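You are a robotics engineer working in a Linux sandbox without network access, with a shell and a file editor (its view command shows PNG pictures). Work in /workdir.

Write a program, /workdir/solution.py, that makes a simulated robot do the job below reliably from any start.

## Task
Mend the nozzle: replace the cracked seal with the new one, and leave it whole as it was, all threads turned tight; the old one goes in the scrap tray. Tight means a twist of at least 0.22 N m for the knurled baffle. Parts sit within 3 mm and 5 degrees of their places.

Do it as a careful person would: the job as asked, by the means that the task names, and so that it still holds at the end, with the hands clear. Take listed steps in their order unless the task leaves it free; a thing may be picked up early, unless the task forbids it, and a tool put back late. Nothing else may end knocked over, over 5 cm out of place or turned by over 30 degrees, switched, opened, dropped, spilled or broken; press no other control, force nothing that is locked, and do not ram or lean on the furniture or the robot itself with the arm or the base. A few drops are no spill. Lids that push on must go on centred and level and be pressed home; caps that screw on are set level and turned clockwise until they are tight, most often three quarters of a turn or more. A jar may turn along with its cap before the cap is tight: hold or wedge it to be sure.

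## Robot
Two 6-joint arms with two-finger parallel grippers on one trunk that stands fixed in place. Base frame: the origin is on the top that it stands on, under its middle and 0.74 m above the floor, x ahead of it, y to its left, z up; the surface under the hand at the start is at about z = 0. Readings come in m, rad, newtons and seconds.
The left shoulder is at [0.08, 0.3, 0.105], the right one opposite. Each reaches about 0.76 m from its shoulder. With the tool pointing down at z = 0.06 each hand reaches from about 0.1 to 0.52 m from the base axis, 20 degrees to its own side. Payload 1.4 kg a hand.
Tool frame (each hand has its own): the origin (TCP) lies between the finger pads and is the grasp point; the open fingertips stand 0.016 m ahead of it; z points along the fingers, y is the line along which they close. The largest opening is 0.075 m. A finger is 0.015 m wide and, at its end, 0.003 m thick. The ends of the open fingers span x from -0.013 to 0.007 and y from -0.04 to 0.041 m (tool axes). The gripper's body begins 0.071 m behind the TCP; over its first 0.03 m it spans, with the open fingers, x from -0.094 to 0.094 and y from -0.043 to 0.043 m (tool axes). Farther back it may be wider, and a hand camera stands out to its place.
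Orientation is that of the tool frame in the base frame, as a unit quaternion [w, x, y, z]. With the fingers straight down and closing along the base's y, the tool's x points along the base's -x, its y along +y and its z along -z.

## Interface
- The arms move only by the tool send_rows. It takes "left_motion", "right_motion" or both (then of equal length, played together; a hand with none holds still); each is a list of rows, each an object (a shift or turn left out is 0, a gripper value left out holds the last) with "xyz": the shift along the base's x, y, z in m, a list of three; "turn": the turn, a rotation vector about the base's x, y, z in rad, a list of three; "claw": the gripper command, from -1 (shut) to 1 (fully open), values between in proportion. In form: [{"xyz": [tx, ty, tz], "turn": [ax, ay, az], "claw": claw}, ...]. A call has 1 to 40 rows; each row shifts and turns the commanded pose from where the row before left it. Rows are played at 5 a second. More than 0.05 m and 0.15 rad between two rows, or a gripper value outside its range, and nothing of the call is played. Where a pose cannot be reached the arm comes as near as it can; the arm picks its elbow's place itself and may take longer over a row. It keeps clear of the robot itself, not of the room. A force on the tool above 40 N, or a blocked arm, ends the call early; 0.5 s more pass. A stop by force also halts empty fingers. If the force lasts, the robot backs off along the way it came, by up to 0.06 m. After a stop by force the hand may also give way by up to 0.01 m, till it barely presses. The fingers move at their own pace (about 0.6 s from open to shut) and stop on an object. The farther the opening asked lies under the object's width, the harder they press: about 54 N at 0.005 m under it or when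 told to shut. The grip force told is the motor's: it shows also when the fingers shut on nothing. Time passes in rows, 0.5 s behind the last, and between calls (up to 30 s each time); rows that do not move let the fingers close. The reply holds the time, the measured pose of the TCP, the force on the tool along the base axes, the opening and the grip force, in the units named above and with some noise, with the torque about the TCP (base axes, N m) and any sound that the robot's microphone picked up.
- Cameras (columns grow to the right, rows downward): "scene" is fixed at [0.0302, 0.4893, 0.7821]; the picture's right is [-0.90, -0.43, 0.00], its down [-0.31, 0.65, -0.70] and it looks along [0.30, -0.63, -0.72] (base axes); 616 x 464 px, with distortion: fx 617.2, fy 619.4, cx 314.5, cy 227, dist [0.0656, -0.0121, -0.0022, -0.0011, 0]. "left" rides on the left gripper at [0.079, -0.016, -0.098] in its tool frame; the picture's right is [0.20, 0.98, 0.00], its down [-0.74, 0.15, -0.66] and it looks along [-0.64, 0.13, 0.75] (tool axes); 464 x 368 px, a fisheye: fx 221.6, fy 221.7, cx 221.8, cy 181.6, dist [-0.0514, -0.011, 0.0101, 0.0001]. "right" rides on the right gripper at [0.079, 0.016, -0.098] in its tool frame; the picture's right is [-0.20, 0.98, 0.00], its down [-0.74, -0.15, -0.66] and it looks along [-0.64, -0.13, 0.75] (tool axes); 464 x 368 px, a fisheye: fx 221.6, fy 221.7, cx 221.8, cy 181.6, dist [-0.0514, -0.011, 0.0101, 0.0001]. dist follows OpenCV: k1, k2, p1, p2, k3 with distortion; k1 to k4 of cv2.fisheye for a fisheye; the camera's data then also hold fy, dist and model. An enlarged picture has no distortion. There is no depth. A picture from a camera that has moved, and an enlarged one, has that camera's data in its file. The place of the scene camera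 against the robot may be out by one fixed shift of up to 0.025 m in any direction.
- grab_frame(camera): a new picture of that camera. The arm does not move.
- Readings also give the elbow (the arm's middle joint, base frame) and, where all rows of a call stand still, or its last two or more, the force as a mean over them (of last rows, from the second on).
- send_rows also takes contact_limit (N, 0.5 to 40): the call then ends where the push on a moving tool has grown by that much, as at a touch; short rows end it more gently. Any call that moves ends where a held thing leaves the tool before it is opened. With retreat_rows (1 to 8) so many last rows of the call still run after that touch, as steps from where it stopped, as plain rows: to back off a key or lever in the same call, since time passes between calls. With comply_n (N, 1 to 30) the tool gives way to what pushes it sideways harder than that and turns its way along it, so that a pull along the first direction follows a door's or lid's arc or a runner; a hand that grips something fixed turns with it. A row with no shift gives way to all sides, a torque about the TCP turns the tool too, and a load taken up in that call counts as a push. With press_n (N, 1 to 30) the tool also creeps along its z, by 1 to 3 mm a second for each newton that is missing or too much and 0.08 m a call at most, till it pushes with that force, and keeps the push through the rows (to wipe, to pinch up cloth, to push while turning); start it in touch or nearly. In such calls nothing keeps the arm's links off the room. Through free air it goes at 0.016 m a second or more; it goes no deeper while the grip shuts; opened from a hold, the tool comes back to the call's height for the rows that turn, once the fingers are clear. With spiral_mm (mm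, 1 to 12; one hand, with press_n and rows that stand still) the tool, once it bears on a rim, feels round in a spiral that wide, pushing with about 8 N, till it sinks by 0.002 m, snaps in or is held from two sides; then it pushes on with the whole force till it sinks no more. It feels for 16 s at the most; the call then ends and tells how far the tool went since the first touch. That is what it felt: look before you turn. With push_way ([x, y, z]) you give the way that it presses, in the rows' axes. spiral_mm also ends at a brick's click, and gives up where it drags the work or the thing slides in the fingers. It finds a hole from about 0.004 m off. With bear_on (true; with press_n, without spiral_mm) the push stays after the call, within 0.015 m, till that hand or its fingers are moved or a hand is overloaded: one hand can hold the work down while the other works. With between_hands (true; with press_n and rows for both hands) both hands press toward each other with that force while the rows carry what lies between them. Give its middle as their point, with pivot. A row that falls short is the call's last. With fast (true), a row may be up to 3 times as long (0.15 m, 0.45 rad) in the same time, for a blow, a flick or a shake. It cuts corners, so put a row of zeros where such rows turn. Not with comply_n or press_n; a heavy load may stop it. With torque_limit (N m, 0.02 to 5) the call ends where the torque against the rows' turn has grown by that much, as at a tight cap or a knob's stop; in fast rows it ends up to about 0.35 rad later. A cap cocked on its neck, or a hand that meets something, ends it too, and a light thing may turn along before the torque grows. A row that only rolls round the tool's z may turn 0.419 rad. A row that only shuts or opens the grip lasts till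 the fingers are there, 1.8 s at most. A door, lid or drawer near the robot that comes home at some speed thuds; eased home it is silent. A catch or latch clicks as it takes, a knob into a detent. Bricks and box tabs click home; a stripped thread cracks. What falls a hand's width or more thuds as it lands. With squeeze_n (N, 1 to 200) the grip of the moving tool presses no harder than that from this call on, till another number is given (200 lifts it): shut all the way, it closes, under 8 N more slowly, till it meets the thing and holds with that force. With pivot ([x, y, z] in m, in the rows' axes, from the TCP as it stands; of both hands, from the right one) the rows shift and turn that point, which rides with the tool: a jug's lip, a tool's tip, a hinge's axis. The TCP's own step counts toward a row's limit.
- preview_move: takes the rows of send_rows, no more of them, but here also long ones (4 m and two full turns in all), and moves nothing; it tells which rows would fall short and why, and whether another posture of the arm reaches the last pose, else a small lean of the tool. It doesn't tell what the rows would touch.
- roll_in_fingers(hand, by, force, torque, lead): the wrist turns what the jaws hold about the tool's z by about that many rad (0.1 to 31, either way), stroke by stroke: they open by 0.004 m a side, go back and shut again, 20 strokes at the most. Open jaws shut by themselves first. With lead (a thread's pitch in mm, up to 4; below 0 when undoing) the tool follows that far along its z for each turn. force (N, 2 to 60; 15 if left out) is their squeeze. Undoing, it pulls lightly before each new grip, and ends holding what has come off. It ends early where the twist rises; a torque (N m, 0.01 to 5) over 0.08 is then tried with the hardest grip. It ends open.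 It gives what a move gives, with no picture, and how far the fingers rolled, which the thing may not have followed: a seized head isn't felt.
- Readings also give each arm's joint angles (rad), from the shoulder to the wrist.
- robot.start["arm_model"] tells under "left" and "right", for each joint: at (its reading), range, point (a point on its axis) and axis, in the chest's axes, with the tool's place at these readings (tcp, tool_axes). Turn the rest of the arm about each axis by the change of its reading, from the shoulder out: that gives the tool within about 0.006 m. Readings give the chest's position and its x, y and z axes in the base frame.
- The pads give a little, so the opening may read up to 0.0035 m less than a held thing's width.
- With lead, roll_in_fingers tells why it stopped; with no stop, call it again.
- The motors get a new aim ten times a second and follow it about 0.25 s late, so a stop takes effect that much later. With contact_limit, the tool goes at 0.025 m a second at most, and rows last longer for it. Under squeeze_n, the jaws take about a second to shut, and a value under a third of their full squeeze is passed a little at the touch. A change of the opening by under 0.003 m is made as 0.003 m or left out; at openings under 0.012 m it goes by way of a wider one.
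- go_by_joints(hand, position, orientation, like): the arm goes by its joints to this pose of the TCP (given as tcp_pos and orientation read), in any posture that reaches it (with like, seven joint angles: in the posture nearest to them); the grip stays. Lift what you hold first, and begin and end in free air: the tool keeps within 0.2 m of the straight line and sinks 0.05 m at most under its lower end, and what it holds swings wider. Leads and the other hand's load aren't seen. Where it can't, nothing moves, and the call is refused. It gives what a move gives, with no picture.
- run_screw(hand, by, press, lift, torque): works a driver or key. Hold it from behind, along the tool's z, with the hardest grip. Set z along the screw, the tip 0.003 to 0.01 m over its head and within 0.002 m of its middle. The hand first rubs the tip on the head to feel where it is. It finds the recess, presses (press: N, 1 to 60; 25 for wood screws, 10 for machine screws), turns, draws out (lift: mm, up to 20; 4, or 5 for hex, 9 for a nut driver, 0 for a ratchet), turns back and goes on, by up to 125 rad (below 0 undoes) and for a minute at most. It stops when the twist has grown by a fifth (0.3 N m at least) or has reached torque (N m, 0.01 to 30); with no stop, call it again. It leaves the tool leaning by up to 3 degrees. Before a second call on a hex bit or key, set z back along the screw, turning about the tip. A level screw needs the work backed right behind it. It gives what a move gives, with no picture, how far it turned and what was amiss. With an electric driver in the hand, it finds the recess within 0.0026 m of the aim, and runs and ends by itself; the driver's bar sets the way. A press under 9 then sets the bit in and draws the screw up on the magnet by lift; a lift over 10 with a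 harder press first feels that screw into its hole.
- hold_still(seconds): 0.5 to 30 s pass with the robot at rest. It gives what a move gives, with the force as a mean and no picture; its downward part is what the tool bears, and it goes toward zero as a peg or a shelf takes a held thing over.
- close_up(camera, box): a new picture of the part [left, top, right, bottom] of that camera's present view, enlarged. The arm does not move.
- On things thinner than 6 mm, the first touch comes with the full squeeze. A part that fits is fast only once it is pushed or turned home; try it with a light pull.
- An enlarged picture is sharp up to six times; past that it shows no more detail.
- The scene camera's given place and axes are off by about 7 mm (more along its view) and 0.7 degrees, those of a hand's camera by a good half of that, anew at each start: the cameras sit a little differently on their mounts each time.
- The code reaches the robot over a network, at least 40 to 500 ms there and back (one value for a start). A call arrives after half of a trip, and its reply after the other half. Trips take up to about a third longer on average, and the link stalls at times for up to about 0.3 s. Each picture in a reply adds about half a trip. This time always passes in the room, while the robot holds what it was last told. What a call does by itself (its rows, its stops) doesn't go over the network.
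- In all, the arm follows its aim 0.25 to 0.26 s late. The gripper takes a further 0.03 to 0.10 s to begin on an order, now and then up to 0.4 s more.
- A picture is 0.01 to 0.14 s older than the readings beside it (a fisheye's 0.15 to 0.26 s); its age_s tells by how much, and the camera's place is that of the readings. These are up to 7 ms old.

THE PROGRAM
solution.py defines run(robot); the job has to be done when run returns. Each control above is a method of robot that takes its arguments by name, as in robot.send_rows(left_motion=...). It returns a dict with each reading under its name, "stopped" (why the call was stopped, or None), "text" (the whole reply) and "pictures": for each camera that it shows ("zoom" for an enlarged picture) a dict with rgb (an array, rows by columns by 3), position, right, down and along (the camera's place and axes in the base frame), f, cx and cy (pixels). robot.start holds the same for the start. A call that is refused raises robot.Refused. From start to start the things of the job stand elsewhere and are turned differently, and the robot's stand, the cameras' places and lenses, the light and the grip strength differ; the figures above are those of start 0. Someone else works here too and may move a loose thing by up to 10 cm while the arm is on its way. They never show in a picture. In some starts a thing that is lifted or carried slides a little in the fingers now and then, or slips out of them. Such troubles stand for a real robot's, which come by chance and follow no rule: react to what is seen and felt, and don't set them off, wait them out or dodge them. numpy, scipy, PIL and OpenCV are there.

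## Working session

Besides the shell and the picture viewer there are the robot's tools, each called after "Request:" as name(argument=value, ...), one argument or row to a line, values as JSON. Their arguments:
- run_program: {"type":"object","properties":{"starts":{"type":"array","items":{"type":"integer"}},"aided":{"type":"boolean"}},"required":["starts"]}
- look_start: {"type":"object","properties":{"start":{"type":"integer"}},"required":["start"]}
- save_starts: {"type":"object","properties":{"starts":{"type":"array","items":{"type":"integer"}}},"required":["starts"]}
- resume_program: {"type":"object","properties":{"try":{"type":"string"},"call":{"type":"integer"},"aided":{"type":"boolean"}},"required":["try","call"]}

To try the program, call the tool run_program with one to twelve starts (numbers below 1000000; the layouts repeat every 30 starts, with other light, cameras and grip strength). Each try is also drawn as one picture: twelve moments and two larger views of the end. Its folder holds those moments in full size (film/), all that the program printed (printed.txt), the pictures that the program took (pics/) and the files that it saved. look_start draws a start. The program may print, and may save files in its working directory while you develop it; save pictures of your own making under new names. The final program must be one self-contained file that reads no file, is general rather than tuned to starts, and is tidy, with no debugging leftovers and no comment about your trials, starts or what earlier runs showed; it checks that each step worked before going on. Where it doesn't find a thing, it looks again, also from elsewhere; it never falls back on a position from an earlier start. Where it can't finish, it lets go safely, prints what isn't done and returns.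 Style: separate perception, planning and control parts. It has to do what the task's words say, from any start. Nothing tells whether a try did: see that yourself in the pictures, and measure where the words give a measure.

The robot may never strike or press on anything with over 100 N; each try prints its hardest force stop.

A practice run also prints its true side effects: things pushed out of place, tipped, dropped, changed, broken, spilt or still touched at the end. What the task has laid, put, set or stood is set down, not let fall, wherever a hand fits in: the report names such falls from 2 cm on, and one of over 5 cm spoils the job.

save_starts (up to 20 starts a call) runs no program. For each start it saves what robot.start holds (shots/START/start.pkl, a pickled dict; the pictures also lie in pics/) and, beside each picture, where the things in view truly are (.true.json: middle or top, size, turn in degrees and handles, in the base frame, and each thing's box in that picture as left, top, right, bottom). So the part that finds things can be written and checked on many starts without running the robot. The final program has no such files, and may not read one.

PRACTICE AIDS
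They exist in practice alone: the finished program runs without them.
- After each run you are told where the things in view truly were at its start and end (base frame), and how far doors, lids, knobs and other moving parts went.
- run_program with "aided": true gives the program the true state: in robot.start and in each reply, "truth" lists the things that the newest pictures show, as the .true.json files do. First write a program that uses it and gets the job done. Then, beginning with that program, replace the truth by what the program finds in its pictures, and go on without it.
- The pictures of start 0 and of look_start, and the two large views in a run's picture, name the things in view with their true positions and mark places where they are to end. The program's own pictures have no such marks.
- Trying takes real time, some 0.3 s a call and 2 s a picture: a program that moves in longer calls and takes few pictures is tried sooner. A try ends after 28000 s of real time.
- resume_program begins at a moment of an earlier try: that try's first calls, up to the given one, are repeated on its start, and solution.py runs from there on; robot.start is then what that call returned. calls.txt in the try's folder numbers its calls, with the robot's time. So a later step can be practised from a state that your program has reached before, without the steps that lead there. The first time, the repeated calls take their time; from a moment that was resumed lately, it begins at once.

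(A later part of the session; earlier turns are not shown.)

```bash
cd /workdir && cat tmp/pv.py; python tmp/pv.py 4 048_start4022:106~147; cat runs/048_start4022/printed.txt | head; sed -n 84,125p runs/048_start4022/calls.txt | tr '\n' ';'
```

```text
import glob,cv2,numpy as np,sys
cols=int(sys.argv[1]); ims=[]; S=1380//cols
for a in sys.argv[2:]:
    r,rng=a.split(':'); d=glob.glob(f'/workdir/runs/{r.replace("_","_start")}')[0]
    P=sorted(glob.glob(d+'/pics/*.png'))
    for part in rng.split(','):
        sl=slice(*[int(x) if x else None for x in part.split('~')])
        for p in P[sl]:
            im=cv2.imread(p); s=S/max(im.shape[:2]); im=cv2.resize(im,None,fx=s,fy=s,interpolation=cv2.INTER_AREA)
            c=np.zeros((S,S,3),np.uint8); c[:im.shape[0],:im.shape[1]]=im[:S,:S]
            cv2.putText(c,f"{r[-4:]} {P.index(p)} {p.split('/')[-1][:3]}",(4,16),0,0.5,(255,255,0),2); ims.append(c)
while len(ims)%cols: ims.append(ims[0]*0)
cv2.imwrite('/workdir/tmp/a.png',np.vstack([np.hstack(ims[k:k+cols]) for k in range(0,len(ims),cols)]))
Trying to take off the knurled baffle: the knurled baffle is not between the fingers.
Trying to take off the knurled baffle: the knurled baffle was not found.
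Trying to take off the knurled baffle: the knurled baffle was not found.
Trying to take off the knurled baffle: the knurled baffle was not found.
Trying to take off the knurled baffle: the knurled baffle was not found.
Trying to take off the knurled baffle: the knurled baffle was not found.
Trying to take off the knurled baffle: the knurled baffle was not found.
Trying to take off the knurled baffle: the knurled baffle was not found.
Stopped: no way was found to take off the knurled baffle. Not done: take off the knurled baffle; take off the toothed ring; take off the pattern sleeve; take off the flow ring; put the cracked seal in the scrap tray; put on the new seal; put on the flow ring; put on the pattern sleeve; put on the toothed ring; put on the knurled baffle; turn the baffle tight; see that the cracked seal is still in the tray.
84 177.5 s close_up;85 178.1 s preview_move;86 180.7 s send_rows;87 181.8 s send_rows;88 182.8 s send_rows;89 182.9 s grab_frame;90 186.9 s send_rows;91 187.0 s close_up;92 191.6 s close_up;93 198.9 s grab_frame;94 199.4 s preview_move;95 202.4 s send_rows;96 202.4 s grab_frame;97 202.6 s preview_move;98 205.4 s send_rows;99 205.5 s grab_frame;100 205.7 s preview_move;101 210.3 s send_rows;102 210.4 s grab_frame;103 210.7 s preview_move;104 215.1 s send_rows;105 215.2 s grab_frame;106 215.4 s preview_move;107 219.0 s send_rows;108 219.1 s grab_frame;109 219.3 s preview_move;110 224.3 s send_rows;111 224.4 s grab_frame;112 224.7 s preview_move;113 231.6 s send_rows;114 231.6 s grab_frame;115 231.8 s preview_move;116 234.4 s send_rows;117 234.5 s grab_frame;118 235.3 s send_rows;119 236.3 s send_rows;120 236.4 s grab_frame;121 243.5 s send_rows;122 243.6 s close_up;123 248.3 s close_up;124 255.8 s grab_frame;125 256.3 s preview_move;Traceback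 (most recent call last):
  File "/workdir/tmp/pv.py", line 4, in <module>
    r,rng=a.split(':'); d=glob.glob(f'/workdir/runs/{r.replace("_","_start")}')[0]
                          ~~~~~~~~~~~~~~~~~~~~~~~~~~~~~~~~~~~~~~~~~~~~~~~~~~~~~^^^
IndexError: list index out of range
```

```bash
cd /workdir && cat src/g_plan.py src/f_reach.py
```

```text
# ======================================================================================
# Planning, part 2: what stands where, and where the hand and the parts can go
# ======================================================================================

ROOM = 0.012
LEANS = np.arange(-180, 180, 5) * DEG
STRONGEST_LEAN = 52 * DEG
TURNS = np.arange(-180, 180, 15) * DEG
WIDEST_ROLL = 106 * DEG


def signed_gap(beyond):
    return np.linalg.norm(np.maximum(beyond, 0), axis=-1) + np.minimum(beyond.max(-1), 0)


def box_gap(points, place, low, high):
    local = apply(inv(place), points)
    return signed_gap(np.maximum(np.array(low) - local, local - high))


def post_gap(points, place, radius, top):
    local = apply(inv(place), points)
    from_axis = np.hypot(local[..., 0], local[..., 1])
    return signed_gap(np.stack([from_axis - radius, abs(local[..., 2] - top / 2) - top / 2], -1))


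def tray_gap(points, place):
    """Distance to the tray's walls."""
    local = apply(inv(place), points)
    from_wall = abs(signed_gap(abs(local[..., :2]) - TRAY_SIZE[:2] / 2 + TRAY_TAPER)) - TRAY_TAPER
    return signed_gap(np.stack([from_wall, local[..., 2] - TRAY_SIZE[2]], -1))


def hand_points(opening):
    """Points on the outside of the fingers, the gripper's body, its camera and the wrist, in the tool frame."""
    finger = np.array([(7, 36, -57), (7, 8, -12), (7, 3, 16), (-6, 3, 16), (-40, 10, -23), (-95, 25, -50),
                       (-95, 0, -50), (-40, 0, -23), (-6, 0, 16), (7, 0, 16)]) * MM
    body = np.array([(20, 45, -71), (-94, 45, -71), (-94, -45, -71), (20, -45, -71), (20, 16, -110), (88, 16, -92),
                     (88, 30, -92), (102, 30, -108), (102, 2, -108), (88, 2, -92)]) * MM
    lines = [beside(finger, opening, -1), beside(finger, opening, 1), body]
    points = [np.linspace(a, b, int(np.linalg.norm(b - a) / 0.012) + 2)
              for line in lines for a, b in zip(line, line[1:])]
    wrist = [polar((0, 0), radius, turn, z)
             for radius, z in ((0.035, -0.13), (0.08, -0.18), (0.07, -0.27)) for turn in TURNS[::3]]
    return np.vstack(points + wrist)


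class Bench:
    """What is known of the table: the nozzle and the parts on its stem, the places of the loose things,
    and spots where something unseen was in the way."""

    def __init__(self, shoulders):
        self.shoulders = [shift(*point[:2]) for point in shoulders]
        self.nozzle, self.leaflet = None, None
        self.stack = list(WORN_STACK)
        self.places = {}
        self.barred = []

    def board(self):
        return self.leaflet @ pose(rot(Y * LEAFLET_LEAN))

    def gap_to_robot(self, points):
        right, left = self.shoulders
        gaps = [box_gap(points, place, (-0.04, -0.105, -1), (0.04, 0.105, 0.01)) for place in (right, left)]
        return np.min(gaps + [post_gap(points, place, 0.06, 1) for place in (right, left, np.eye(4))], 0)

    def gap_to_leaflet(self, points):
        if self.leaflet is None:
            return np.full(points.shape[:-1], np.inf)
        half = LEAFLET_WIDTH / 2 + 0.015
        return box_gap(points, self.board(), (-0.003, -half, 0), (0.2, half, LEAFLET_LENGTH))

    def gap_to_nozzle(self, points):
        boxes = [((-0.07, -0.05, -1), (0.07, 0.05, 0.006)), ((0, -0.012, -1), (0.113, 0.012, 0.033)),
                 ((-0.065, -0.038, -1), (-0.055, 0.038, 0.022)),
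                 ((-0.06, -0.038, -1), (0, -0.028, 0.028)), ((-0.06, 0.028, -1), (0, 0.038, 0.028))]
        posts = [(0.027, 0.036), (0.015, STEM_TOP), (0.004, STUD_TOP)]
        posts += [(part.radius, part.seat + part.height) for part in self.stack]
        return np.min([box_gap(points, self.nozzle, *box) for box in boxes]
                      + [post_gap(points, self.nozzle, *post) for post in posts], 0)

    def gap(self, points, but=None):
        """The distance from each point to the nearest thing, the table aside."""
        gaps = [self.gap_to_robot(points), self.gap_to_leaflet(points)]
        if self.nozzle is not None:
            gaps.append(self.gap_to_nozzle(points))
        for thing, place in self.places.items():
            if thing is not but:
                gaps.append(tray_gap(points, place) if thing is TRAY else
                            post_gap(points, place, thing.radius, thing.height))
        return np.min(gaps, 0)

    def chances(self, thing):
        """How well each cell of the table might hold a lost thing: a part may also have fallen on the plate."""
        free = self.gap(TABLE + Z * 0.005) > 0.3 * thing.radius
        on_plate = (apply(inv(self.nozzle), TABLE)[..., :2] ** 2).sum(-1)
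        return np.where(free, 1.0, 0.4 * (thing is not TRAY) * (on_plate > 0.035 ** 2) * (on_plate < 0.12 ** 2))

    def in_tray(self, part):
        if part not in self.places:
            return False
        place = inv(self.places[TRAY]) @ self.places[part]
        within = np.all(abs(part.middle(place)[:2]) < TRAY_SIZE[:2] / 2 - 0.01)
        return within and part.lowest(place) < TRAY_FLOOR + 0.008

    def depth_on_table(self, points):
        """How far each point lies inside the ring of things that are known to stand on the table."""
        feet = [corners(place, 0.036, 0.1, 0, 0) for place in self.shoulders] + [corners(self.nozzle, 0.07, 0.05, 0, 0)]
        feet += [corners(place, 0.06, 0.045, 0, 0) if thing is TRAY else place[None, :3, 3]
                 for thing, place in self.places.items()]
        if self.leaflet is not None:
            feet.append(corners(self.leaflet, 0, LEAFLET_WIDTH / 2 - 0.03, 0, 0))
        sides = ConvexHull(np.vstack(feet)[:, :2]).equations
        return -(points[..., :2] @ sides[:, :2].T + sides[:, 2]).max(-1)


def grasp_on(part, place, turn=0.0, lean=0.0):
    """The tool's pose on a part, turned about the part's axis and leaned about the line that the fingers
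    close along. The fingertips reach past the part's waist, but stay above what it rests on."""
    tips = place @ hand_at(Z * part.waist, turn, lean) @ shift(0.001, 0, 0.01)
    too_low = part.lowest(place) + 2 * MM - (tips[2, 3] - 0.007 * abs(tips[2, 0]))
    return shift(z=max(too_low, 0)) @ tips @ inv(FINGERTIPS)


class Planner:
    """Chooses the hand's poses for looking, taking and setting down. may_go tells whether the robot
    would let the arm go to a pose."""

    def __init__(self, reach, bench, may_go):
        self.reach, self.bench, self.may_go = reach, bench, may_go

    def roll(self, T):
        return abs(wrap(yaw_of_hand(T) - self.reach.bearing(T)))

    def on_axis(self, nozzle, height):
        """A place on the stem's axis that faces away from the shoulder."""
        return nozzle @ upright(Z * height, self.reach.bearing(nozzle) - heading(nozzle[:3, 0]))

    def cheapest(self, options, part, floor):
        """Of these (cost, tool pose) pairs, the best pose in reach; want of room adds to the cost."""
        hand, asked = hand_points(part.opening), 0
        body, way_down = hand[:, 2] < -0.02, Z * np.array([0, 0.02, 0.05, 0.09])[:, None, None]
        queue = sorted((cost, False, k, T) for k, (cost, T) in enumerate(options))
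        while queue and asked < 60:
            cost, measured, k, T = heapq.heappop(queue)
            if not measured:
                points = apply(T, hand)
                if self.roll(T) < WIDEST_ROLL and points[body, 2].min() > floor + 3 * MM:
                    room = self.bench.gap(points + way_down, but=part).min()
                    if room > -3 * MM:
                        heapq.heappush(queue, (cost + 200 * max(ROOM - room, 0), True, k, T))
            elif self.reach.allows(T) and self.reach.allows(shift(z=0.015) @ T):
                asked += 1
                if self.may_go(T):
                    return T
        raise Trouble(f"there is no room for the hand with the {part.name}")

    def grasp(self, part, place, turns=TURNS):
        """How to take a loose part: from its top as nearly as can be, and as the hand held it before."""
        options, steepest = [], STRONGEST_LEAN if abs(place[2, 2]) > 0.5 else 32 * DEG
        for turn, lean in itertools.product(turns, LEANS):
            T = grasp_on(part, place, turn, lean)
            tilt = tilt_of(T @ FINGERS_DOWN)
            if tilt < steepest and abs(T[2, 1]) < 0.17:
                options.append((8 * abs(lean) + tilt + 0.3 * self.roll(T) + 0.4 * abs(turn) * (place[2, 2] > 0.99), T))
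        return self.cheapest(options, part, min(part.lowest(place), 0.008))

    def laying(self, part, held, spots):
        """The tool's pose that rests the held part on one of these (cost, spot): on its foot if the hand can
        lean so far, else squarely on its rim, else on its top. It may come down on a face edge first."""
        options, square = [], wrap(lean_on(held) + np.arange(4) * np.pi / 2)
        for lean in (lean for lean in [*square, *LEANS] if abs(lean) < STRONGEST_LEAN):
            place = part.resting(hand_at(np.zeros(3), 0, lean) @ held, np.zeros(3))
            quarters = round(tilt_of(place) / (np.pi / 2))
            askew = abs(tilt_of(place) - quarters * np.pi / 2)
            quarters %= 2 if part is OLD_SEAL else 3
            if askew < (6 if quarters == 1 else 45) * DEG:
                for yaw, (cost, spot) in itertools.product(TURNS[::2], spots):
                    roll = abs(wrap(yaw - heading(spot - self.reach.base)))
                    if roll < WIDEST_ROLL:
                        goal = upright(spot, yaw) @ place @ inv(held)
                        options.append((cost + 8 * quarters + 6 * askew + 0.4 * roll, goal))
        return self.cheapest(options, part, spots[0][1][2])

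    def parking(self, part, held):
        """The tool's pose that stands the held part on a free spot of the table: near the nozzle, and
        well away from the robot's body and the table's edges."""
        bench, base = self.bench, self.reach.base
        spots = TABLE[::4, ::4].reshape(-1, 3)
        distance = np.linalg.norm((spots - base)[:, :2], axis=1)
        spots = spots[(distance > 0.17) & (distance < 0.42)]
        gap = bench.gap(spots + Z * 0.005) - part.radius
        if TRAY in bench.places:
            gap = np.minimum(gap, box_gap(spots, bench.places[TRAY], -TRAY_SIZE / 2, TRAY_SIZE / 2) - part.radius)
        for spot in bench.barred:
            gap = np.minimum(gap, np.linalg.norm((spots - spot)[:, :2], axis=1) - 0.05 - part.radius)
        depth = bench.depth_on_table(spots) - part.radius
        cost = (3 * np.linalg.norm(spots - bench.nozzle[:3, 3], axis=1)
                + 5 * np.maximum(0.2 - bench.gap_to_robot(spots), 0)
                + 60 * np.maximum(0.04 - gap, 0) + 60 * np.maximum(0.025 - depth, 0))
        usable = [i for i in np.argsort(cost) if gap[i] > 0.012 and depth[i] > 0]
        if not usable:
            raise Trouble(f"there is no free spot for the {part.name}")
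        return self.laying(part, held, [(cost[i], spots[i]) for i in usable[:40] + usable[40:400:8]])

    def scrapping(self, part, held):
        """The tool's pose that lays the held part in the tray."""
        tray = self.bench.places[TRAY]
        return self.laying(part, held, [(10 * abs(x), apply(tray, (x, 0, TRAY_FLOOR))) for x in (-0.02, 0, 0.02)])

    def has_room(self, T):
        return self.bench.gap(apply(T, hand_points(FULL_OPENING))).min() > ROOM and self.may_go(T)

    def lookout(self, place):
        """A pose from which the camera sees a place: over it, or where there is no room, back from it or aside."""
        bearing, farthest = self.reach.bearing(place), np.clip(self.reach.distance(place) - 0.02, 0.18, 0.5)
        ways = itertools.product(np.arange(0, farthest - 0.175, 0.02), (0, 0.2, 0.4, 0.6))
        for back, aside in sorted(ways, key=lambda way: way[0] + 0.3 * way[1]):
            over = polar(self.reach.base, farthest - back, bearing - aside * np.sign(bearing), TRAVEL_HEIGHT)
            T = self.reach.leaned(hand_at(over, bearing))
            if self.has_room(T):
                break
        return T


# ======================================================================================
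# Planning, part 1: the arm's kinematics and reach
# ======================================================================================

TRAVEL_HEIGHT = 0.163
SWING_RADIUS = 0.26
FINGERTIPS = shift(z=0.016)


class Trouble(Exception):
    """A step did not work."""


class Chain:
    """The arm's kinematics, from the model in the first readings."""

    def __init__(self, start, side):
        model = start["arm_model"][side]
        chest = pose(np.array(start["chest axes"]).T, start["chest position"])
        self.used = [i for i, axis in enumerate(model["axis"]) if any(axis)]
        self.home = np.array(model["at"])[self.used]
        self.range = np.array(model["range"])[self.used]
        self.points = apply(chest, np.array(model["point"])[self.used])
        self.axes = unit(np.array(model["axis"])[self.used]) @ chest[:3, :3].T
        self.tool = chest @ pose(nearest_rotation(np.array(model["tool_axes"]).T), model["tcp"])
        self.base = self.points[0]

    def forward(self, q):
        """The tool's pose, and each joint's point and axis."""
        T, points, axes = np.eye(4), [], []
        for point, axis, angle in zip(self.points, self.axes, q - self.home):
            points.append(apply(T, point))
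            axes.append(T[:3, :3] @ axis)
            R = rot(axis * angle)
            T = T @ pose(R, point - R @ point)
        return T @ self.tool, np.array(points), np.array(axes)

    def tool_at(self, q):
        return self.forward(q)[0]

    def inverse(self, goal):
        """Joint angles for a pose (joint ranges aside), or None if the arm is too short."""
        q = self.home.copy()
        swing = wrap(heading(goal[:3, 3] - self.base) - heading(self.tool[:3, 3] - self.base))
        roll = wrap(yaw_of_hand(goal) - yaw_of_hand(self.tool) - swing)
        q[0] += swing * np.sign(self.axes[0, 2])
        q[-1] += roll * np.sign(self.axes[-1, 2])
        for _ in range(40):
            T, points, axes = self.forward(q)
            error = gap_between(T, goal)
            if np.abs(error).max() < 2e-5:
                return q
            J = np.c_[np.cross(axes, T[:3, 3] - points), axes].T
            step = np.linalg.solve(J.T @ J + 1e-5 * np.eye(6), J.T @ error)
            q += step / max(1, np.abs(step).max() / 0.4)
        return None


class Calibration:
    """What the readings leave out, fitted to pictures: the joints' offsets, the camera's seat on the
    hand and the nozzle's place. The TCP's first reading sets the origin; slack counts as noise."""

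    OFFSET, MOUNT, NOZZLE = slice(0, 6), slice(6, 12), slice(12, 16)
    SPREAD = np.r_[np.array([0.4, 0.7, 0.6, 2.5, 1.5, 2]) * DEG,
                   [5 * MM] * 3, [0.35 * DEG] * 3,
                   0.03, 0.03, 1 * MM, 0.2]
    SLACK = 0.2 * DEG

    def __init__(self, chain, first_q, mount):
        self.chain, self.first_q, self.given_mount, self.first_nozzle = chain, first_q, mount, np.eye(4)
        self.state, self.covariance, self.sightings = np.zeros(16), np.diag(self.SPREAD ** 2), []

    def origin(self, offset):
        return shift(*(self.chain.tool_at(self.first_q) - self.chain.tool_at(self.first_q + offset))[:3, 3])

    def tool(self, read, q, state=None):
        """The true pose of the tool at these readings."""
        offset = (self.state if state is None else state)[self.OFFSET]
        return self.origin(offset) @ self.chain.tool_at(q + offset) @ inv(self.chain.tool_at(q)) @ read

    def joints_for(self, goal):
        """The joint readings at which the tool truly has this pose, or None."""
        offset = self.state[self.OFFSET]
        q = self.chain.inverse(inv(self.origin(offset)) @ goal)
        return None if q is None else q - offset

    def mount(self, state=None):
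        return twist((self.state if state is None else state)[self.MOUNT]) @ self.given_mount

    def nozzle(self, state=None):
        x, y, z, yaw = (self.state if state is None else state)[self.NOZZLE]
        return shift(x, y, z) @ self.first_nozzle @ pose(rot(Z * yaw))

    def fingers_seen(self, state, slack):
        return inv(self.mount(state))

    def nozzle_seen(self, read, q):
        """Where the nozzle lies in the camera's frame at these readings, by state and slack."""
        def predict(state, slack):
            loose = self.chain.tool_at(q + slack) @ inv(self.chain.tool_at(q))
            return inv(self.tool(loose @ read, q + slack, state) @ self.mount(state)) @ self.nozzle(state)
        return predict

    def linearise(self, predict, about):
        """How a predicted pose changes with the state, and its covariance from slack."""
        J = jacobian(lambda d: untwist(inv(about) @ predict(self.state + d[6:], d[:6])), 22)
        return J[:, 6:], J[:, :6] @ J[:, :6].T * self.SLACK ** 2

    def expect(self, predict):
        """A predicted pose and its covariance."""
        T = predict(self.state, 0)
        J, slack = self.linearise(predict, T)
        return T, J @ self.covariance @ J.T + slack + np.diag([MM] * 3 + [0.2 * DEG] * 3) ** 2

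    def learn(self, predict, fit):
        self.sightings.append((predict, fit))
        for _ in range(3):
            A, b = np.diag(self.SPREAD ** -2), -self.state / self.SPREAD ** 2
            for function, seen in self.sightings:
                J, slack = self.linearise(function, seen.in_camera)
                weight = seen.information @ np.linalg.inv(np.eye(6) + slack @ seen.information)
                A += J.T @ weight @ J
                b -= J.T @ weight @ untwist(inv(seen.in_camera) @ function(self.state, 0))
            self.covariance = np.linalg.inv(A)
            self.state = self.state + self.covariance @ b


class Reach:
    """Which true poses the hand can take, and its way between them."""

    def __init__(self, calibration):
        self.calibration, self.chain, self.base = calibration, calibration.chain, calibration.chain.base

    def bearing(self, T):
        return heading(T[:3, 3] - self.base)

    def distance(self, T):
        return apart(T[:3, 3], self.base)

    def allows(self, goal):
        """Whether the joints reach a pose with some play left; a leaning hand needs more, since it sags."""
        q, play = self.calibration.joints_for(goal), 0.02 + 0.12 * np.hypot(*goal[:2, 2])
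        return q is not None and np.all((q > self.chain.range[:, 0] + play) & (q < self.chain.range[:, 1] - play))

    def leaned(self, goal):
        """This pose, leaned outward or straightened about the fingertips as far as it takes to get there."""
        tips = goal @ FINGERTIPS
        across, slant = rot(Z * self.bearing(goal)) @ -Y, np.cross(Z, tips[:3, 2])
        changes = itertools.product(np.r_[0:12:1.5, 12:60:3] * DEG, np.arange(0, np.linalg.norm(slant) + 1e-9, 0.12))
        for lean, straighten in sorted(changes, key=sum):
            turned = rot(across * lean) @ rot(unit(slant) * straighten) @ tips[:3, :3]
            leaned = pose(turned, tips[:3, 3]) @ inv(FINGERTIPS)
            if self.allows(leaned):
                return leaned
        raise Trouble("a place is out of the arm's reach")

    def raised(self, T):
        return self.leaned(shift(z=max(TRAVEL_HEIGHT - T[2, 3], 0)) @ T)

    def drawn_in(self, T):
        if self.distance(T) < SWING_RADIUS:
            return T
        return self.leaned(hand_at(polar(self.base, SWING_RADIUS, self.bearing(T), T[2, 3]), yaw_of_hand(T)))

    def route(self, start, goal, direct=False):
        """Poses that lead up, across above all that stands on the table, and down to the goal.
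        For a wide swing the hand is drawn in, to keep it off what stands tall farther out."""
        up, over = self.raised(start), self.raised(goal)
        far = abs(self.bearing(start) - self.bearing(goal)) > (1.0 if direct else 0.35)
        keys = [up, self.drawn_in(up), self.drawn_in(over), over] if far else [up, over]
        joints, path = [self.calibration.joints_for(key) for key in keys], [up]
        for first, last in zip(joints, joints[1:]):
            for q in np.linspace(first, last, int(np.ceil(np.abs(last - first).max() / 0.09)) + 1)[1:]:
                path.append(self.calibration.tool(self.chain.tool_at(q), q))
        return path + [goal]
```

```bash
cd /workdir && cat src/h_arm.py
```

```text
# ======================================================================================
# Control, part 1: the arm with its camera
# ======================================================================================

class Arm:
    """Moves and pictures in true (calibrated) poses. While it holds a part, load is that part and
    held its place in the tool frame."""

    STILL = np.zeros(6)

    def __init__(self, robot, side):
        self.robot, self.side = robot, side
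        self.chain = Chain(robot.start, side)
        self.load, self.held = None, None
        self.note(robot.start)
        self.fisheye = View(robot.start["pictures"][side])
        self.calibration = Calibration(self.chain, self.q, inv(self.read) @ self.fisheye.pose)
        self.reach = Reach(self.calibration)

    def note(self, reply):
        w, x, y, z = reply[self.side + "_orientation"]
        self.read = pose(Rotation.from_quat([x, y, z, w]).as_matrix(), reply[self.side + "_tcp_pos"])
        self.q = np.array(reply[self.side + "_joint angles"])[self.chain.used]
        self.opening = reply[self.side + "_finger_gap"]
        self.torque = np.array(reply[self.side + "_torque"])
        self.refused = "out of reach" in reply["text"]
        self.stopped = bool(reply["stopped"]) or self.refused
        if self.load and not self.grips(self.load):
            part, self.load = self.load, None
            raise Trouble(f"the {part.name} is not between the fingers")

    def call(self, control, **arguments):
        try:
            return getattr(self.robot, control)(**arguments)
        except self.robot.Refused as refusal:
            raise Trouble(f"the robot refused a call ({refusal})") from refusal

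    def grips(self, part):
        return -6 * MM < self.opening - 2 * part.radius < 3 * MM

    @property
    def tool(self):
        return self.calibration.tool(self.read, self.q)

    @property
    def camera(self):
        return self.tool @ self.calibration.mount()

    def motion(self, steps, **more):
        rows = [{"xyz": [float(v) for v in step[:3]], "turn": [float(v) for v in step[3:]], **more} for step in steps]
        return {self.side + "_motion": rows}

    def steps_through(self, path, stride, swing):
        """The shifts and turns, in the readings' terms, that lead through these poses."""
        steps, here, last = [], self.tool, self.read
        for goal in path:
            d = gap_between(here, goal)
            n = int(np.ceil(max(np.linalg.norm(d[:3]) / stride, np.linalg.norm(d[3:]) / swing) - 1e-6))
            for k in range(1, n + 1):
                q = self.calibration.joints_for(blend(here, goal, k / n))
                if q is None:
                    q = self.calibration.joints_for(self.reach.leaned(blend(here, goal, k / n)))
                steps.append(gap_between(last, self.chain.tool_at(q)))
                last = self.chain.tool_at(q)
            here = goal
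        return steps

    def route(self, goal):
        return self.reach.route(self.tool, goal, direct=self.load is not None)

    def may_go(self, goal):
        """Whether the way to a pose keeps clear of the robot's body and its other arm."""
        try:
            steps = self.steps_through(self.route(goal)[::-3][::-1], 0.3, 1.0)
        except Trouble:
            return False
        return "fall short" not in self.call("preview_move", **self.motion(steps or [self.STILL]))["text"]

    def follow(self, path, stride=0.03, swing=0.13, fast=False, **limits):
        """Go through these poses in straight lines. Tells whether no limit stopped the arm."""
        steps = self.steps_through(path, stride, swing) + [self.STILL]
        for first in range(0, len(steps), 40):
            self.note(self.call("send_rows", **self.motion(steps[first:first + 40]), fast=fast, **limits))
            if self.refused or self.stopped and not limits:
                raise Trouble("the arm was stopped on its way")
            if self.stopped:
                return False
        return True

    def travel(self, goal):
        self.follow(self.route(goal), stride=0.025 if self.load else 0.04)

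    def approach(self, goal):
        self.follow([goal], stride=0.015)

    def settle(self, goal, within=1.2 * MM):
        """Go to a pose and work off what friction leaves over."""
        for _ in range(4):
            miss = gap_between(self.tool, goal)
            size = np.linalg.norm(miss[:5] * [1, 1, 0.5, 0.04, 0.04])
            if size < within:
                break
            self.follow([goal if size > 3 * MM else blend(self.tool, goal, 0.7)], stride=0.01)

    def lower(self, goal, force=12):
        """Go down to a pose, or till something bars the way, and then bear on that only lightly.
        Tells by how much it fell short."""
        beyond = 0.0
        for _ in range(8):
            before = self.tool[2, 3]
            free = self.follow([goal], stride=0.005, contact_limit=force)
            short = self.tool[2, 3] - goal[2, 3]
            beyond = beyond + short if free else 0.0
            if short < 2.5 * MM or before - self.tool[2, 3] < MM:
                break
        if beyond > 4 * MM:
            self.follow([shift(z=beyond - 3 * MM) @ self.tool], stride=0.005)
        return short

    def rise(self, height):
        """Go straight up by this much; at the end of its reach, the hand leans."""
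        levels = np.linspace(0, height, int(height / 0.015) + 2)[1:]
        self.follow([self.reach.leaned(shift(z=z) @ self.tool) for z in levels], stride=0.008)

    def open(self, width):
        self.load = None
        self.note(self.call("send_rows", **self.motion([self.STILL], claw=min(2 * width / FULL_OPENING - 1, 1))))

    def grip(self, part, place, squeeze=None):
        """Shut the fingers on a part that lies at this place."""
        shut = self.motion([self.STILL] * 3, claw=-1)
        for _ in range(3):
            self.note(self.call("send_rows", **shut, squeeze_n=squeeze or part.squeeze))
            if self.opening < 2 * part.radius + MM:
                break
        if not self.grips(part):
            self.open(part.opening)
            raise Trouble(f"the fingers did not get hold of the {part.name}")
        self.load, self.held = part, inv(self.tool) @ place
        self.held[1, 3] -= part.middle(self.held)[1]

    def look(self, points=None, fingers=False):
        """A picture from the hand: the whole view, or enlarged to these points of the base frame.
        The fingers are blanked out unless they are asked for."""
        if points is None:
            picture = self.call("grab_frame", camera=self.side)["pictures"][self.side]
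        else:
            uv = self.fisheye.pixels(apply(inv(self.camera), points))
            size = np.array([self.fisheye.width, self.fisheye.height])
            middle = np.clip((uv.min(0) + uv.max(0)) / 2, 60, size - 60)
            half = np.clip(np.ptp(uv, axis=0).max() / 2 + 6, 40, 125)
            box = [int(v) for v in (*np.maximum(middle - half, 0), *np.minimum(middle + half, size))]
            picture = self.call("close_up", camera=self.side, box=box)["pictures"]["zoom"]
        view = View(picture)
        self.read = view.pose @ inv(self.calibration.given_mount)
        view.pose = self.camera
        for side in () if fingers else (-1, 1):
            view.block(apply(self.tool, beside(np.vstack([FINGER, FINGER_ROOT]), self.opening, side)))
        return view
```

```bash
cd /workdir && python tmp/pv.py 4 048_4022:18~34
```

```text
(no output)
```

View /workdir/tmp/a.png

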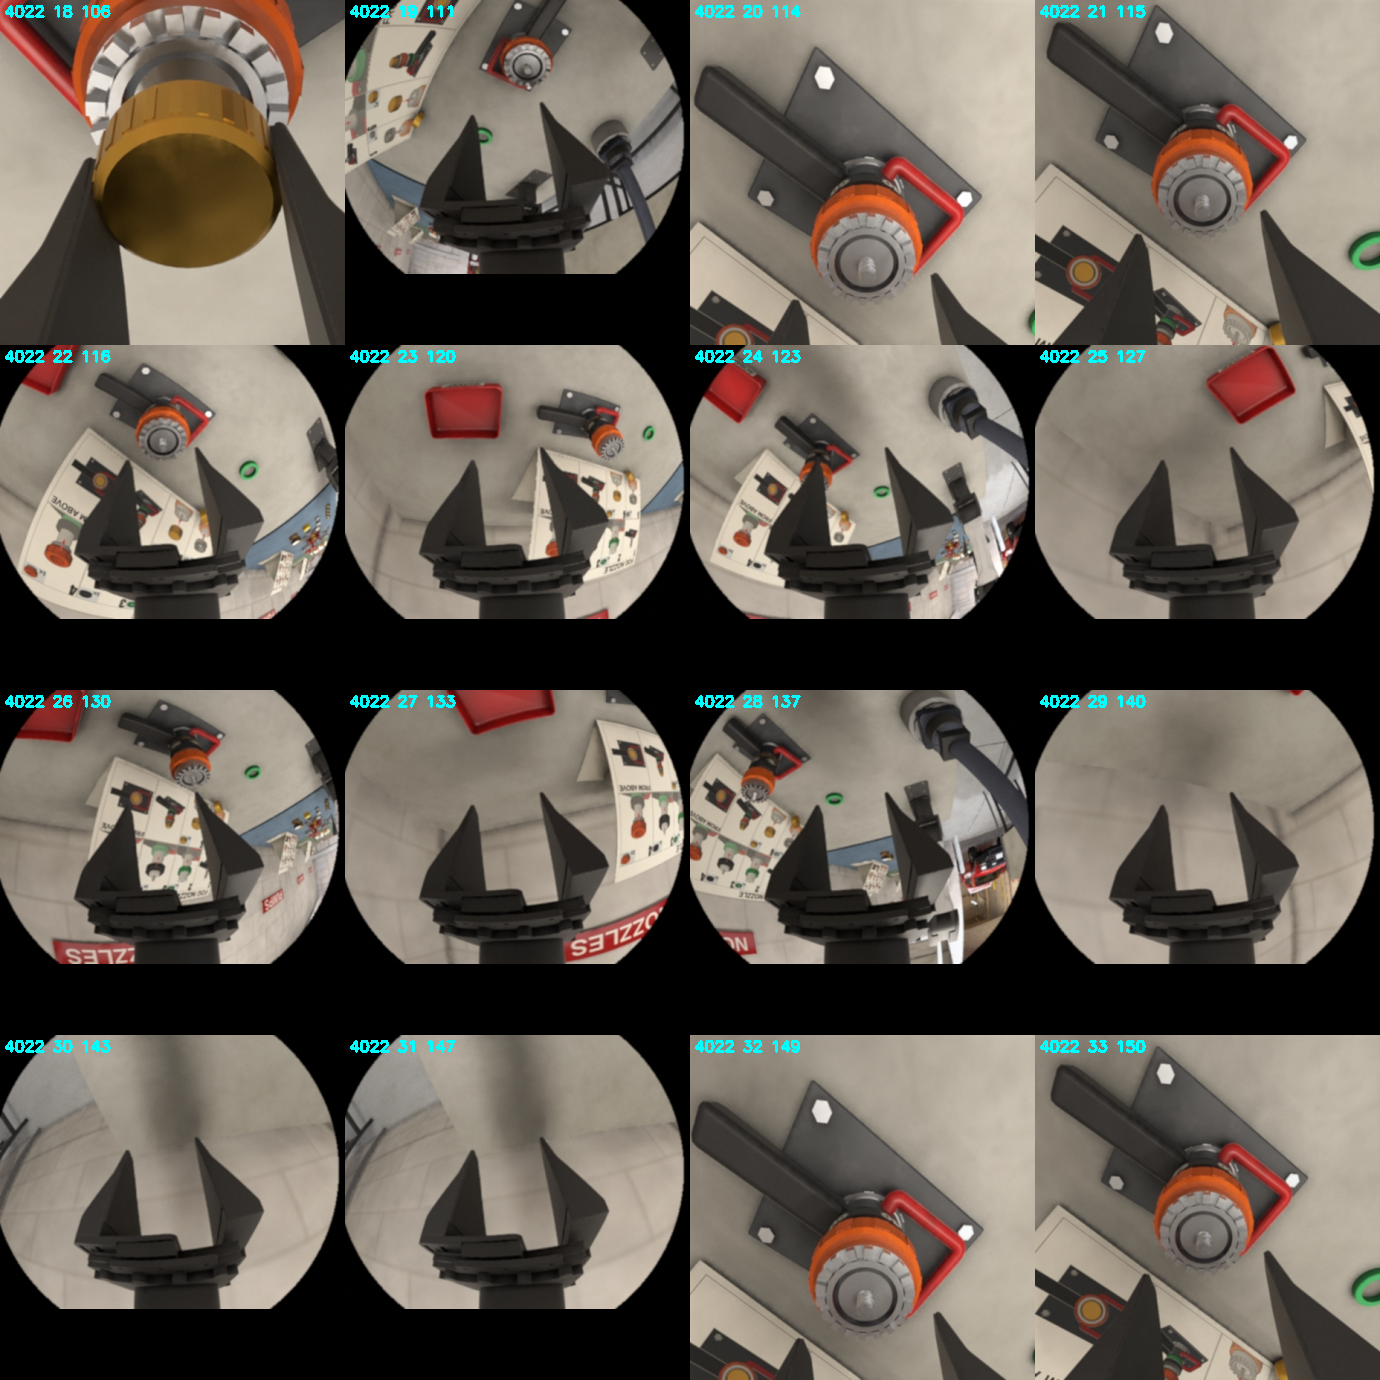

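```bash
cd /workdir && cat src/d_search.py src/e_things.py
```

```text
# ======================================================================================
# Perception, part 3: where on the table something might be
# ======================================================================================

CELL = 0.003
TABLE = np.mgrid[-0.12:0.72:CELL, -0.72:0.45:CELL, 0:1][..., 0].transpose(1, 2, 0)


def balanced(view):
    """Hue, saturation and value, with the picture's greys made neutral."""
    colours = view.smooth[::3, ::3].reshape(-1, 3)
    greys = colours[(colours.min(1) > 15) & (colours.min(1) > 0.6 * colours.max(1))]
    grey = np.median(greys, 0) if len(greys) else np.full(3, view.level, np.float32)
    return np.moveaxis(cv2.cvtColor(view.smooth / grey, cv2.COLOR_RGB2HSV), -1, 0)


def tinted(hue, width, saturation):
    def likeness(view):
        h, s, v = balanced(view)
        off = (h - hue + 180) % 360 - 180
        return np.exp(-(off / width) ** 2) * np.clip(4 * s / saturation - 2, 0, 1) * (v > 0.15)
    return likeness


def brass(view):
    """Its own tint, or the pale yellow that it burns out to where it mirrors a lamp."""
    h, s, _ = balanced(view)
    return np.maximum(tinted(39, 7, 0.65)(view), (view.smooth[..., 0] > 235) & (abs(h - 62) < 28) & (s > 0.05))


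def black(view):
    """Darker than the table: from straight above, black rubber shines grey."""
    _, s, v = balanced(view)
    return np.clip((0.9 - v) / 0.3, 0, 1) * (s < 0.35)


def colourless(view):
    return balanced(view)[1] < 0.3


def rough_steel(view):
    """High where there are edges with no colour near them, low on the bare table."""
    grey = np.log(cv2.GaussianBlur(view.smooth.max(-1), (0, 0), 0.8) + view.level / 4)
    slope = np.hypot(cv2.Sobel(grey, -1, 1, 0), cv2.Sobel(grey, -1, 0, 1)) / 8
    return np.clip((slope - 0.015) / 0.03, 0, 1) * cv2.erode(colourless(view).astype(np.float32), np.ones((5, 5)))


def from_above(view, picture, height):
    """A picture's values on the TABLE grid lifted to this height, and where they are known."""
    points = apply(inv(view.pose), TABLE + Z * height)
    uv = view.pixels(points).astype(np.float32)
    seen = view.shows(uv) & (points[..., 2] > 0.55 * np.linalg.norm(points, axis=-1))
    return cv2.remap(picture.astype(np.float32), uv[..., 0], uv[..., 1], cv2.INTER_LINEAR) * seen, seen


def disc_mean(values, inner, outer):
    reach = int(outer / CELL) + 1
    distance = np.hypot(*np.mgrid[-reach:reach + 1, -reach:reach + 1]) * CELL
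    kernel = ((distance >= inner) & (distance <= outer)).astype(np.float32)
    return cv2.filter2D(values, -1, kernel / kernel.sum())


def likely_places(view, thing, weight, count=3):
    """Middles of patches that have the size and looks of a thing, the likeliest first."""
    radius = thing.radius
    values, _ = from_above(view, thing.likeness(view), thing.level)
    merit = disc_mean(values, 0, radius) - disc_mean(values, radius + 0.008, radius + 0.025)
    merit = np.where(merit > 0.12, merit, 0) * weight
    places = []
    while len(places) < count and merit.max() > 0:
        places.append(TABLE[np.unravel_index(merit.argmax(), merit.shape)])
        merit[np.linalg.norm(TABLE - places[-1], axis=-1) < 1.5 * radius] = 0
    return places


def paper(view):
    return np.clip((balanced(view)[2] - 1.1) / 0.2, 0, 1)


def find_board(views, width, lean, near):
    """The middle of the foot of a white board that leans away from the robot not far from this point
    (x points away), and how plainly its foot and sides show. A grid of places is tried, then a finer one."""
    foot, side = np.linspace(-0.45, 0.45, 14) * width, np.linspace(0.03, 0.22, 6)
    rim = np.array([(0, y, 0, 0, 0, 1) for y in foot]
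                   + [(0, s * width / 2, z, 0, -s, 0) for s in (-1, 1) for z in side])
    pictures = [paper(view) for view in views]
    best, span, swing = upright(near), 0.36, 75 * DEG
    for step in (0.015, 0.003):
        cells = best[:3, 3] + np.mgrid[-span:span:step, -span:span:step, 0:1].reshape(3, -1).T * [1, 1, 0]
        found = []
        for yaw in heading(best[:3, 0]) + np.arange(-swing, swing, step / 0.2):
            merit, board = 0, pose(rot(Z * yaw) @ rot(Y * lean))
            pairs = np.stack([apply(board, rim[:, :3] + way * step * rim[:, 3:]) for way in (1, -1)], 1)
            for view, picture in zip(views, pictures):
                uv = view.pixels(apply(inv(view.pose), cells[:, None, None] + pairs))
                seen = view.shows(uv).all(-1)
                u, v = np.moveaxis((uv * seen[..., None, None]).round().astype(int), -1, 0)
                merit = merit + picture[v, u].sum(1) @ [1, -1]
            found.append((merit.max(), upright(cells[merit.argmax()], yaw)))
        strength, best = max(found, key=lambda entry: entry[0])
        span, swing = 1.5 * step, 1.5 * step / 0.2
    return best, strength / len(rim)


# ======================================================================================
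# Perception, part 4: the things of the job
# ======================================================================================

class Thing:
    """Something that is looked for: at first by a patch of its looks, with this radius and at this
    level over the table, then by its outline."""

    def __init__(self, name, shape, likeness, radius, height, level):
        self.name, self.shape, self.likeness = name, shape, likeness
        self.radius, self.height, self.level = radius, height, level

    def middle(self, place):
        return apply(place, Z * self.height / 2)


class Part(Thing):
    """One round part of the stack. Its frame has its origin in the middle of its foot. seat is the
    foot's height in the nozzle, squeeze the force that it is gripped with, and thread the last bit
    of the way to its seat, which it goes by being screwed. It is gripped at its waist."""

    def __init__(self, name, likeness, seat, squeeze, profile, thread=0.0):
        self.corners = np.array([c[:2] for c in profile]) * MM
        radius, height = self.corners.max(0)
        super().__init__(name, Shape([Lathe(profile)]), likeness, radius, height, 0.6 * height)
        self.seat, self.squeeze, self.profile, self.thread = seat, squeeze, profile, thread
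        self.waist = self.corners[self.corners[:, 0] == radius, 1].mean()
        self.opening = min(2 * radius + 0.018, FULL_OPENING)

    def lowest(self, place):
        return place[2, 3] + (self.corners @ [-np.sin(tilt_of(place)), place[2, 2]]).min()

    def resting(self, turned, spot):
        """The part's pose when it is turned so and has its middle over a spot that it rests on."""
        place = pose(turned[:3, :3], spot) @ shift(z=-self.height / 2)
        return shift(z=spot[2] - self.lowest(place)) @ place

    def turned_over(self, place):
        return place @ shift(z=self.height) @ FINGERS_DOWN


def seal_profile(cue):
    return [(15.65, 1, cue), (22.5, 0, cue), (22.5, 10, cue), (21.5, 11, cue), (15.65, 11, ANY)]


FULL_OPENING = 0.075
STEM_TOP, STUD_TOP, PITCH = 0.104, 0.118, 1.25 * MM
TRAY_SIZE, TRAY_FLOOR, TRAY_TAPER = np.array([0.13, 0.10, 0.03]), 0.004, 0.0035
LEAFLET_WIDTH, LEAFLET_LENGTH, LEAFLET_LEAN = 0.42, 0.3, 26 * DEG

OLD_SEAL = Part("cracked seal", tinted(29, 6, 0.4), 0.036, 12, seal_profile(ANY))
NEW_SEAL = Part("new seal", tinted(140, 20, 0.55), 0.036, 12, seal_profile(GREEN))
FLOW_RING = Part("flow ring", black, 0.047, 20, [
    (15.7, 1, DARK), (26, 0, DARK), (26, 12, DARK), (23, 15, DARK), (15.7, 15, ANY)])
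SLEEVE = Part("pattern sleeve", tinted(17, 8, 0.7), 0.062, 20, [
    (15.7, 0.8, ANY), (22, 0, ANY), (22, 9.8, None), (24.8, 9.8, ORANGE), (28.7, 13.8, ORANGE),
    (28.7, 29.9, ORANGE), (26.7, 32, ORANGE), (15.7, 32, ANY)])
TOOTHED_RING = Part("toothed ring", rough_steel, 0.094, 20, [
    (15.7, 1, ANY), (24, 0, ANY), (24, 8, None), (19.2, 8, None), (19.2, 12, ANY), (15.7, 12, ANY)])
BAFFLE = Part("knurled baffle", brass, 0.106, 30, [
    (0, 1, None), (4, 1, None), (5, 0, ANY), (18.5, 0.3, GOLD), (18.5, 13.8, ANY), (16.5, 16, ANY),
    (0, 16, None)], thread=0.005)
WORN_STACK = [OLD_SEAL, FLOW_RING, SLEEVE, TOOTHED_RING, BAFFLE]
MENDED_STACK = [NEW_SEAL, FLOW_RING, SLEEVE, TOOTHED_RING, BAFFLE]

BODY = [(0, 4, None), (27.4, 4, None), (27.4, 12.5, None), (24, 12.5, None), (24, 36, None), (0, 36, None)]
STEM = [(0, 36, None), (15, 36, ANY), (15, 102, ANY), (13, 104, ANY), (3.9, 104, None), (3.9, 118, None),
        (0, 118, None)]


def nozzle_shape(stack, unscrewed=False):
    """The bolted plate, red bail, body and stem with these parts on it; x runs along the black grip.
    An unscrewed baffle stands on the top of its thread."""
    edges = []
    for s in (-1, 1):
        edges += [edge((-0.068, s * 0.048, 0.002), (0.068, s * 0.048, 0.002), s * Y, DARK, 36, 0.002),
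                  edge((s * 0.068, -0.048, 0.002), (s * 0.068, 0.048, 0.002), s * X, DARK, 26, 0.002),
                  edge((-0.06, -0.025, 0.0162), (-0.06, 0.025, 0.0162), s * X, RED, 14, 0.0047)]
        edges += [edge((-0.05, s * 0.033, 0.0176), (-0.01, s * 0.033, 0.023), q * Y, RED, 12, 0.0047)
                  for q in (-1, 1)]
    lathes = [Lathe(part.profile, part.seat + unscrewed * part.thread) for part in stack] + [Lathe(BODY), Lathe(STEM)]
    return Shape(lathes, edges, [((0.02, -0.012, 0.008), (0.113, 0.012, 0.033))])


def tray_shape():
    """The outer edges of the tray's rim and of its narrower foot."""
    edges = []
    for s, (z, inset) in itertools.product((-1, 1), ((0.0, TRAY_TAPER), (TRAY_SIZE[2], 0.0))):
        x, y = TRAY_SIZE[:2] / 2 - inset
        edges += [edge((0.012 - x, s * y, z), (x - 0.012, s * y, z), s * Y, RED, 24),
                  edge((s * x, 0.012 - y, z), (s * x, y - 0.012, z), s * X, RED, 18)]
    x, y = TRAY_SIZE[:2] / 2 - TRAY_TAPER - 0.5 * MM
    return Shape(edges=edges, boxes=[((-x, -y, 0.0), (x, y, TRAY_SIZE[2] - MM))])


NOZZLE = Thing("nozzle", nozzle_shape(WORN_STACK), SLEEVE.likeness, SLEEVE.radius, 0.122, 0.083)
TRAY = Thing("scrap tray", tray_shape(), tinted(-2, 10, 0.65), 0.07, TRAY_SIZE[2], 0.015)

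# A finger's outline: (x, distance from its pad, z) in the tool frame.
FINGER = np.array([(-40, 1.45, -23.4), (-6.3, -0.14, 14.6), (6.5, 0.06, 16), (6.5, 2.9, 16),
                   (6.8, 7.6, -11.6), (7, 15, -30)]) * MM
FINGER_ROOT = np.array([(7, 36, -57), (-5, 0, -58), (-50, 0, -45)]) * MM


def beside(points, opening, side):
    return (points + Y * opening / 2) * [1, side, 1]


def fingers_shape(opening):
    edges = []
    for s in (-1, 1):
        root, heel, tip, nail, knee, back = beside(FINGER, opening, s)
        edges += [edge(root, heel, -s * Y, DARK, 16), edge(heel, tip, -s * Y, DARK, 7)[:-1],
                  edge(tip, nail, X + Z, DARK, 5)[1:-1], edge(nail, knee, s * Y, DARK, 14),
                  edge(knee, back, s * Y, DARK, 10)]
    return Shape(edges=edges)


def attitudes(*tilts):
    return [pose(rot(Z * yaw) @ rot(Y * tilt * DEG))
            for tilt in tilts for yaw in np.arange(16 if tilt % 180 else 1) * np.pi / 8]


def fit_part(view, part, guess, span, cover=()):
    """The best fit of a part that lies much as guessed, but up to span away."""
    spread = spread_of(span, 0.003, 0.6 * DEG) if lies_flat(guess) else spread_of(0.008, 0.008, 10 * DEG)
    starts = likely_shifts(view, part.shape, guess, span, 5 if lies_flat(guess) else 2)
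    return best_of((Fit(view, part.shape, guess, spread, 2 * MM, start, cover) for start in starts), 0.8)


def facing(fit):
    """How squarely the camera sees a part's top (1) or its foot (-1)."""
    return -unit(fit.in_camera[:3, 3]) @ fit.in_camera[:3, 2]


def colour_agrees(view, part, place):
    """Whether the near half of the face that a part turns to the camera has the colour of that part."""
    eye = (inv(place) @ view.pose)[:3, 3]
    face = part.height * (eye[2] > part.height / 2)
    arc = [polar((0, 0), part.radius - 4 * MM, heading(eye) + turn, face) for turn in np.linspace(-1.5, 1.5, 13)]
    uv = view.pixels(apply(inv(view.pose) @ place, arc))
    u, v = uv[view.shows(uv)].round().astype(int).T
    colour, share = (colourless, 0.6) if part in (FLOW_RING, TOOTHED_RING) else (part.likeness, 0.2)
    return colour(view)[v, u].sum() > share * len(arc)


def teeth_agree(view, place):
    """Whether the face of the toothed ring that the camera sees is rippled or plain, as this place has it."""
    from_top = (inv(place) @ view.pose)[2, 3] > 0
    circle = [polar((0, 0), 0.0215, turn, 0.011 * from_top) for turn in np.arange(0, 360, 2) * DEG]
    grey = view.colours(view.pixels(apply(inv(view.pose) @ place, circle)))[:, 1]
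    return from_top == (np.linalg.norm(np.fft.rfft(grey)[14:60]) > 0.015 * grey.sum())


def fit_any_way_up(view, part, guesses, span, cover):
    """The best fit of a part from guesses at how it lies. Lying flat and on its foot is thought likelier."""
    def merit(fit):
        return fit.evidence + 12 * lies_flat(fit.place) + 3 * fit.place[2, 2]

    fits = []
    for guess in guesses:
        fits.append(fit_part(view, part, guess, span if lies_flat(guess) else 0.7 * span, cover))
        best = max(fits, key=merit)
        if len(fits) > 1 and best.score > 0.7 and lies_flat(best.place):
            break
    twins = best, fit_part(view, part, part.turned_over(best.place), 4 * MM, cover)
    return max(twins, key=lambda fit: merit(fit) + 60 * (part is TOOTHED_RING and teeth_agree(view, fit.place)))


def corners(place, x, y, low, high):
    return apply(place, list(itertools.product((-x, x), (-y, y), (low, high))))
```

```bash
cd /workdir && ls dev; cat mk.sh; cat dev/t8.py; cat tmp/ed.py; grep -l "not between the fingers" runs/04[0-8]_*/printed.txt | wc -l; ls -d runs/04[0-8]_* | wc -l; cat runs/04[0-68]_*/printed.txt | grep "^Trying" | sed 's/.*: //' | sed 's/the \(cracked seal\|new seal\|flow ring\|pattern sleeve\|toothed ring\|knurled baffle\)/PART/' | sort | uniq -c | sort -rn
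```

```text
base.py
calib.py
e1.py
e2.py
e3.py
e4.py
e5.py
e6.py
e7.py
e8.py
kin.py
lib.py
mix.py
pics.py
res.py
shapes.py
t1.py
t2.py
t3.py
t4.py
t5.py
t6.py
t7.py
t8.py
vis.py
wrap.py
#!/bin/bash
cd /workdir; cat src/*.py dev/wrap.py "$@" > solution.py; python3 -m py_compile solution.py
# shift parked parts by up to 10 cm without telling the bench
LIMIT[0]=3500
def _shuffle():
    put_on=Job.put_on; done=set()
    def g(job,part):
        b,arm,pl=job.bench,job.arm,job.planner
        if part not in done and part in b.places and not arm.load:
            done.add(part); rng=np.random.default_rng(int(abs(arm.q.sum())*1e6)+SEED); old=b.places[part]
            try:
                job.take(part)
                S=TABLE[::2,::2].reshape(-1,3); d=np.linalg.norm((S-old[:3,3])[:,:2],axis=1); S=S[(d>.05)&(d<.1)]
                ok=(b.gap(S+Z*.005)-part.radius>.003)&(b.depth_on_table(S)>0)&(box_gap(S,b.places[TRAY],-TRAY_SIZE/2,TRAY_SIZE/2)>part.radius)
                S=S[ok]; cost=rng.random(len(S))*.06+(b.gap_to_robot(S) if rng.random()<.65 else b.gap(S+Z*.005))
                spots=[(30*cost[i],S[i]) for i in np.argsort(cost)[:240:6]]
                job.set_down(part,lambda p,h:pl.laying(p,h,spots))
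                note('>>>> moved',part.name,brief(old),'->',brief(b.places[part]),'robot gap',round(float(b.gap_to_robot(b.places[part][:3,3]))*1000),'r',round(pl.reach.distance(b.places[part])*1000))
                b.places[part]=old
            except Trouble as e:
                note('>>>> move failed',e); raise
        return put_on(job,part)
    Job.put_on=g
_shuffle()
def sub(f,a,b):
    f='/workdir/src/'+f if not f.startswith('dev/') else '/workdir/'+f
    s=open(f).read(); assert s.count(a)==1,(f,a[:60],s.count(a)); open(f,'w').write(s.replace(a,b))
def between(f,a,b,new):
    """replace from the start of a up to (not including) b"""
    f='/workdir/src/'+f if not f.startswith('dev/') else '/workdir/'+f
    s=open(f).read(); assert s.count(a)==1,(f,a[:60],s.count(a)); i=s.index(a); j=s.index(b,i+1) if b else len(s)
    open(f,'w').write(s[:i]+new+s[j:])
16
70
     21 PART is not between the fingers.
     16 PART is no longer where it was.
     14 PART was not found.
      5 PART catches on the stem.
      2 the fingers did not get hold of PART.
      2 the arm was stopped on its way.
      1 the scrap tray was not found.
      1 PART is not in the tray.
```

```bash
cd /workdir && python - <<'E'
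import cv2,glob
d='runs/048_start4022/'
print(sorted(glob.glob(d+'film/*')))
a=cv2.imread(d+'pics/111_right.png')[130:210,70:150]
b=cv2.imread(d+'pics/120_right.png')[140:220,370:450]
c=cv2.imread(d+'pics/123_right.png')[190:270,180:260]
f=sorted(glob.glob(d+'film/*'))
s=cv2.imread(f[7]); print(s.shape)
e=s[120:200,280:360]
import numpy as np
cv2.imwrite('tmp/a.png',np.hstack([cv2.resize(x,(345,345),interpolation=cv2.INTER_CUBIC) for x in (a,b,c,e)]))
E
```

```text
['runs/048_start4022/film/00_0s.png', 'runs/048_start4022/film/01_32s.png', 'runs/048_start4022/film/02_62s.png', 'runs/048_start4022/film/03_92s.png', 'runs/048_start4022/film/04_124s.png', 'runs/048_start4022/film/05_156s.png', 'runs/048_start4022/film/06_187s.png', 'runs/048_start4022/film/07_236s.png', 'runs/048_start4022/film/08_306s.png', 'runs/048_start4022/film/09_392s.png', 'runs/048_start4022/film/10_492s.png', 'runs/048_start4022/film/11_586s.png']
(400, 640, 3)
```

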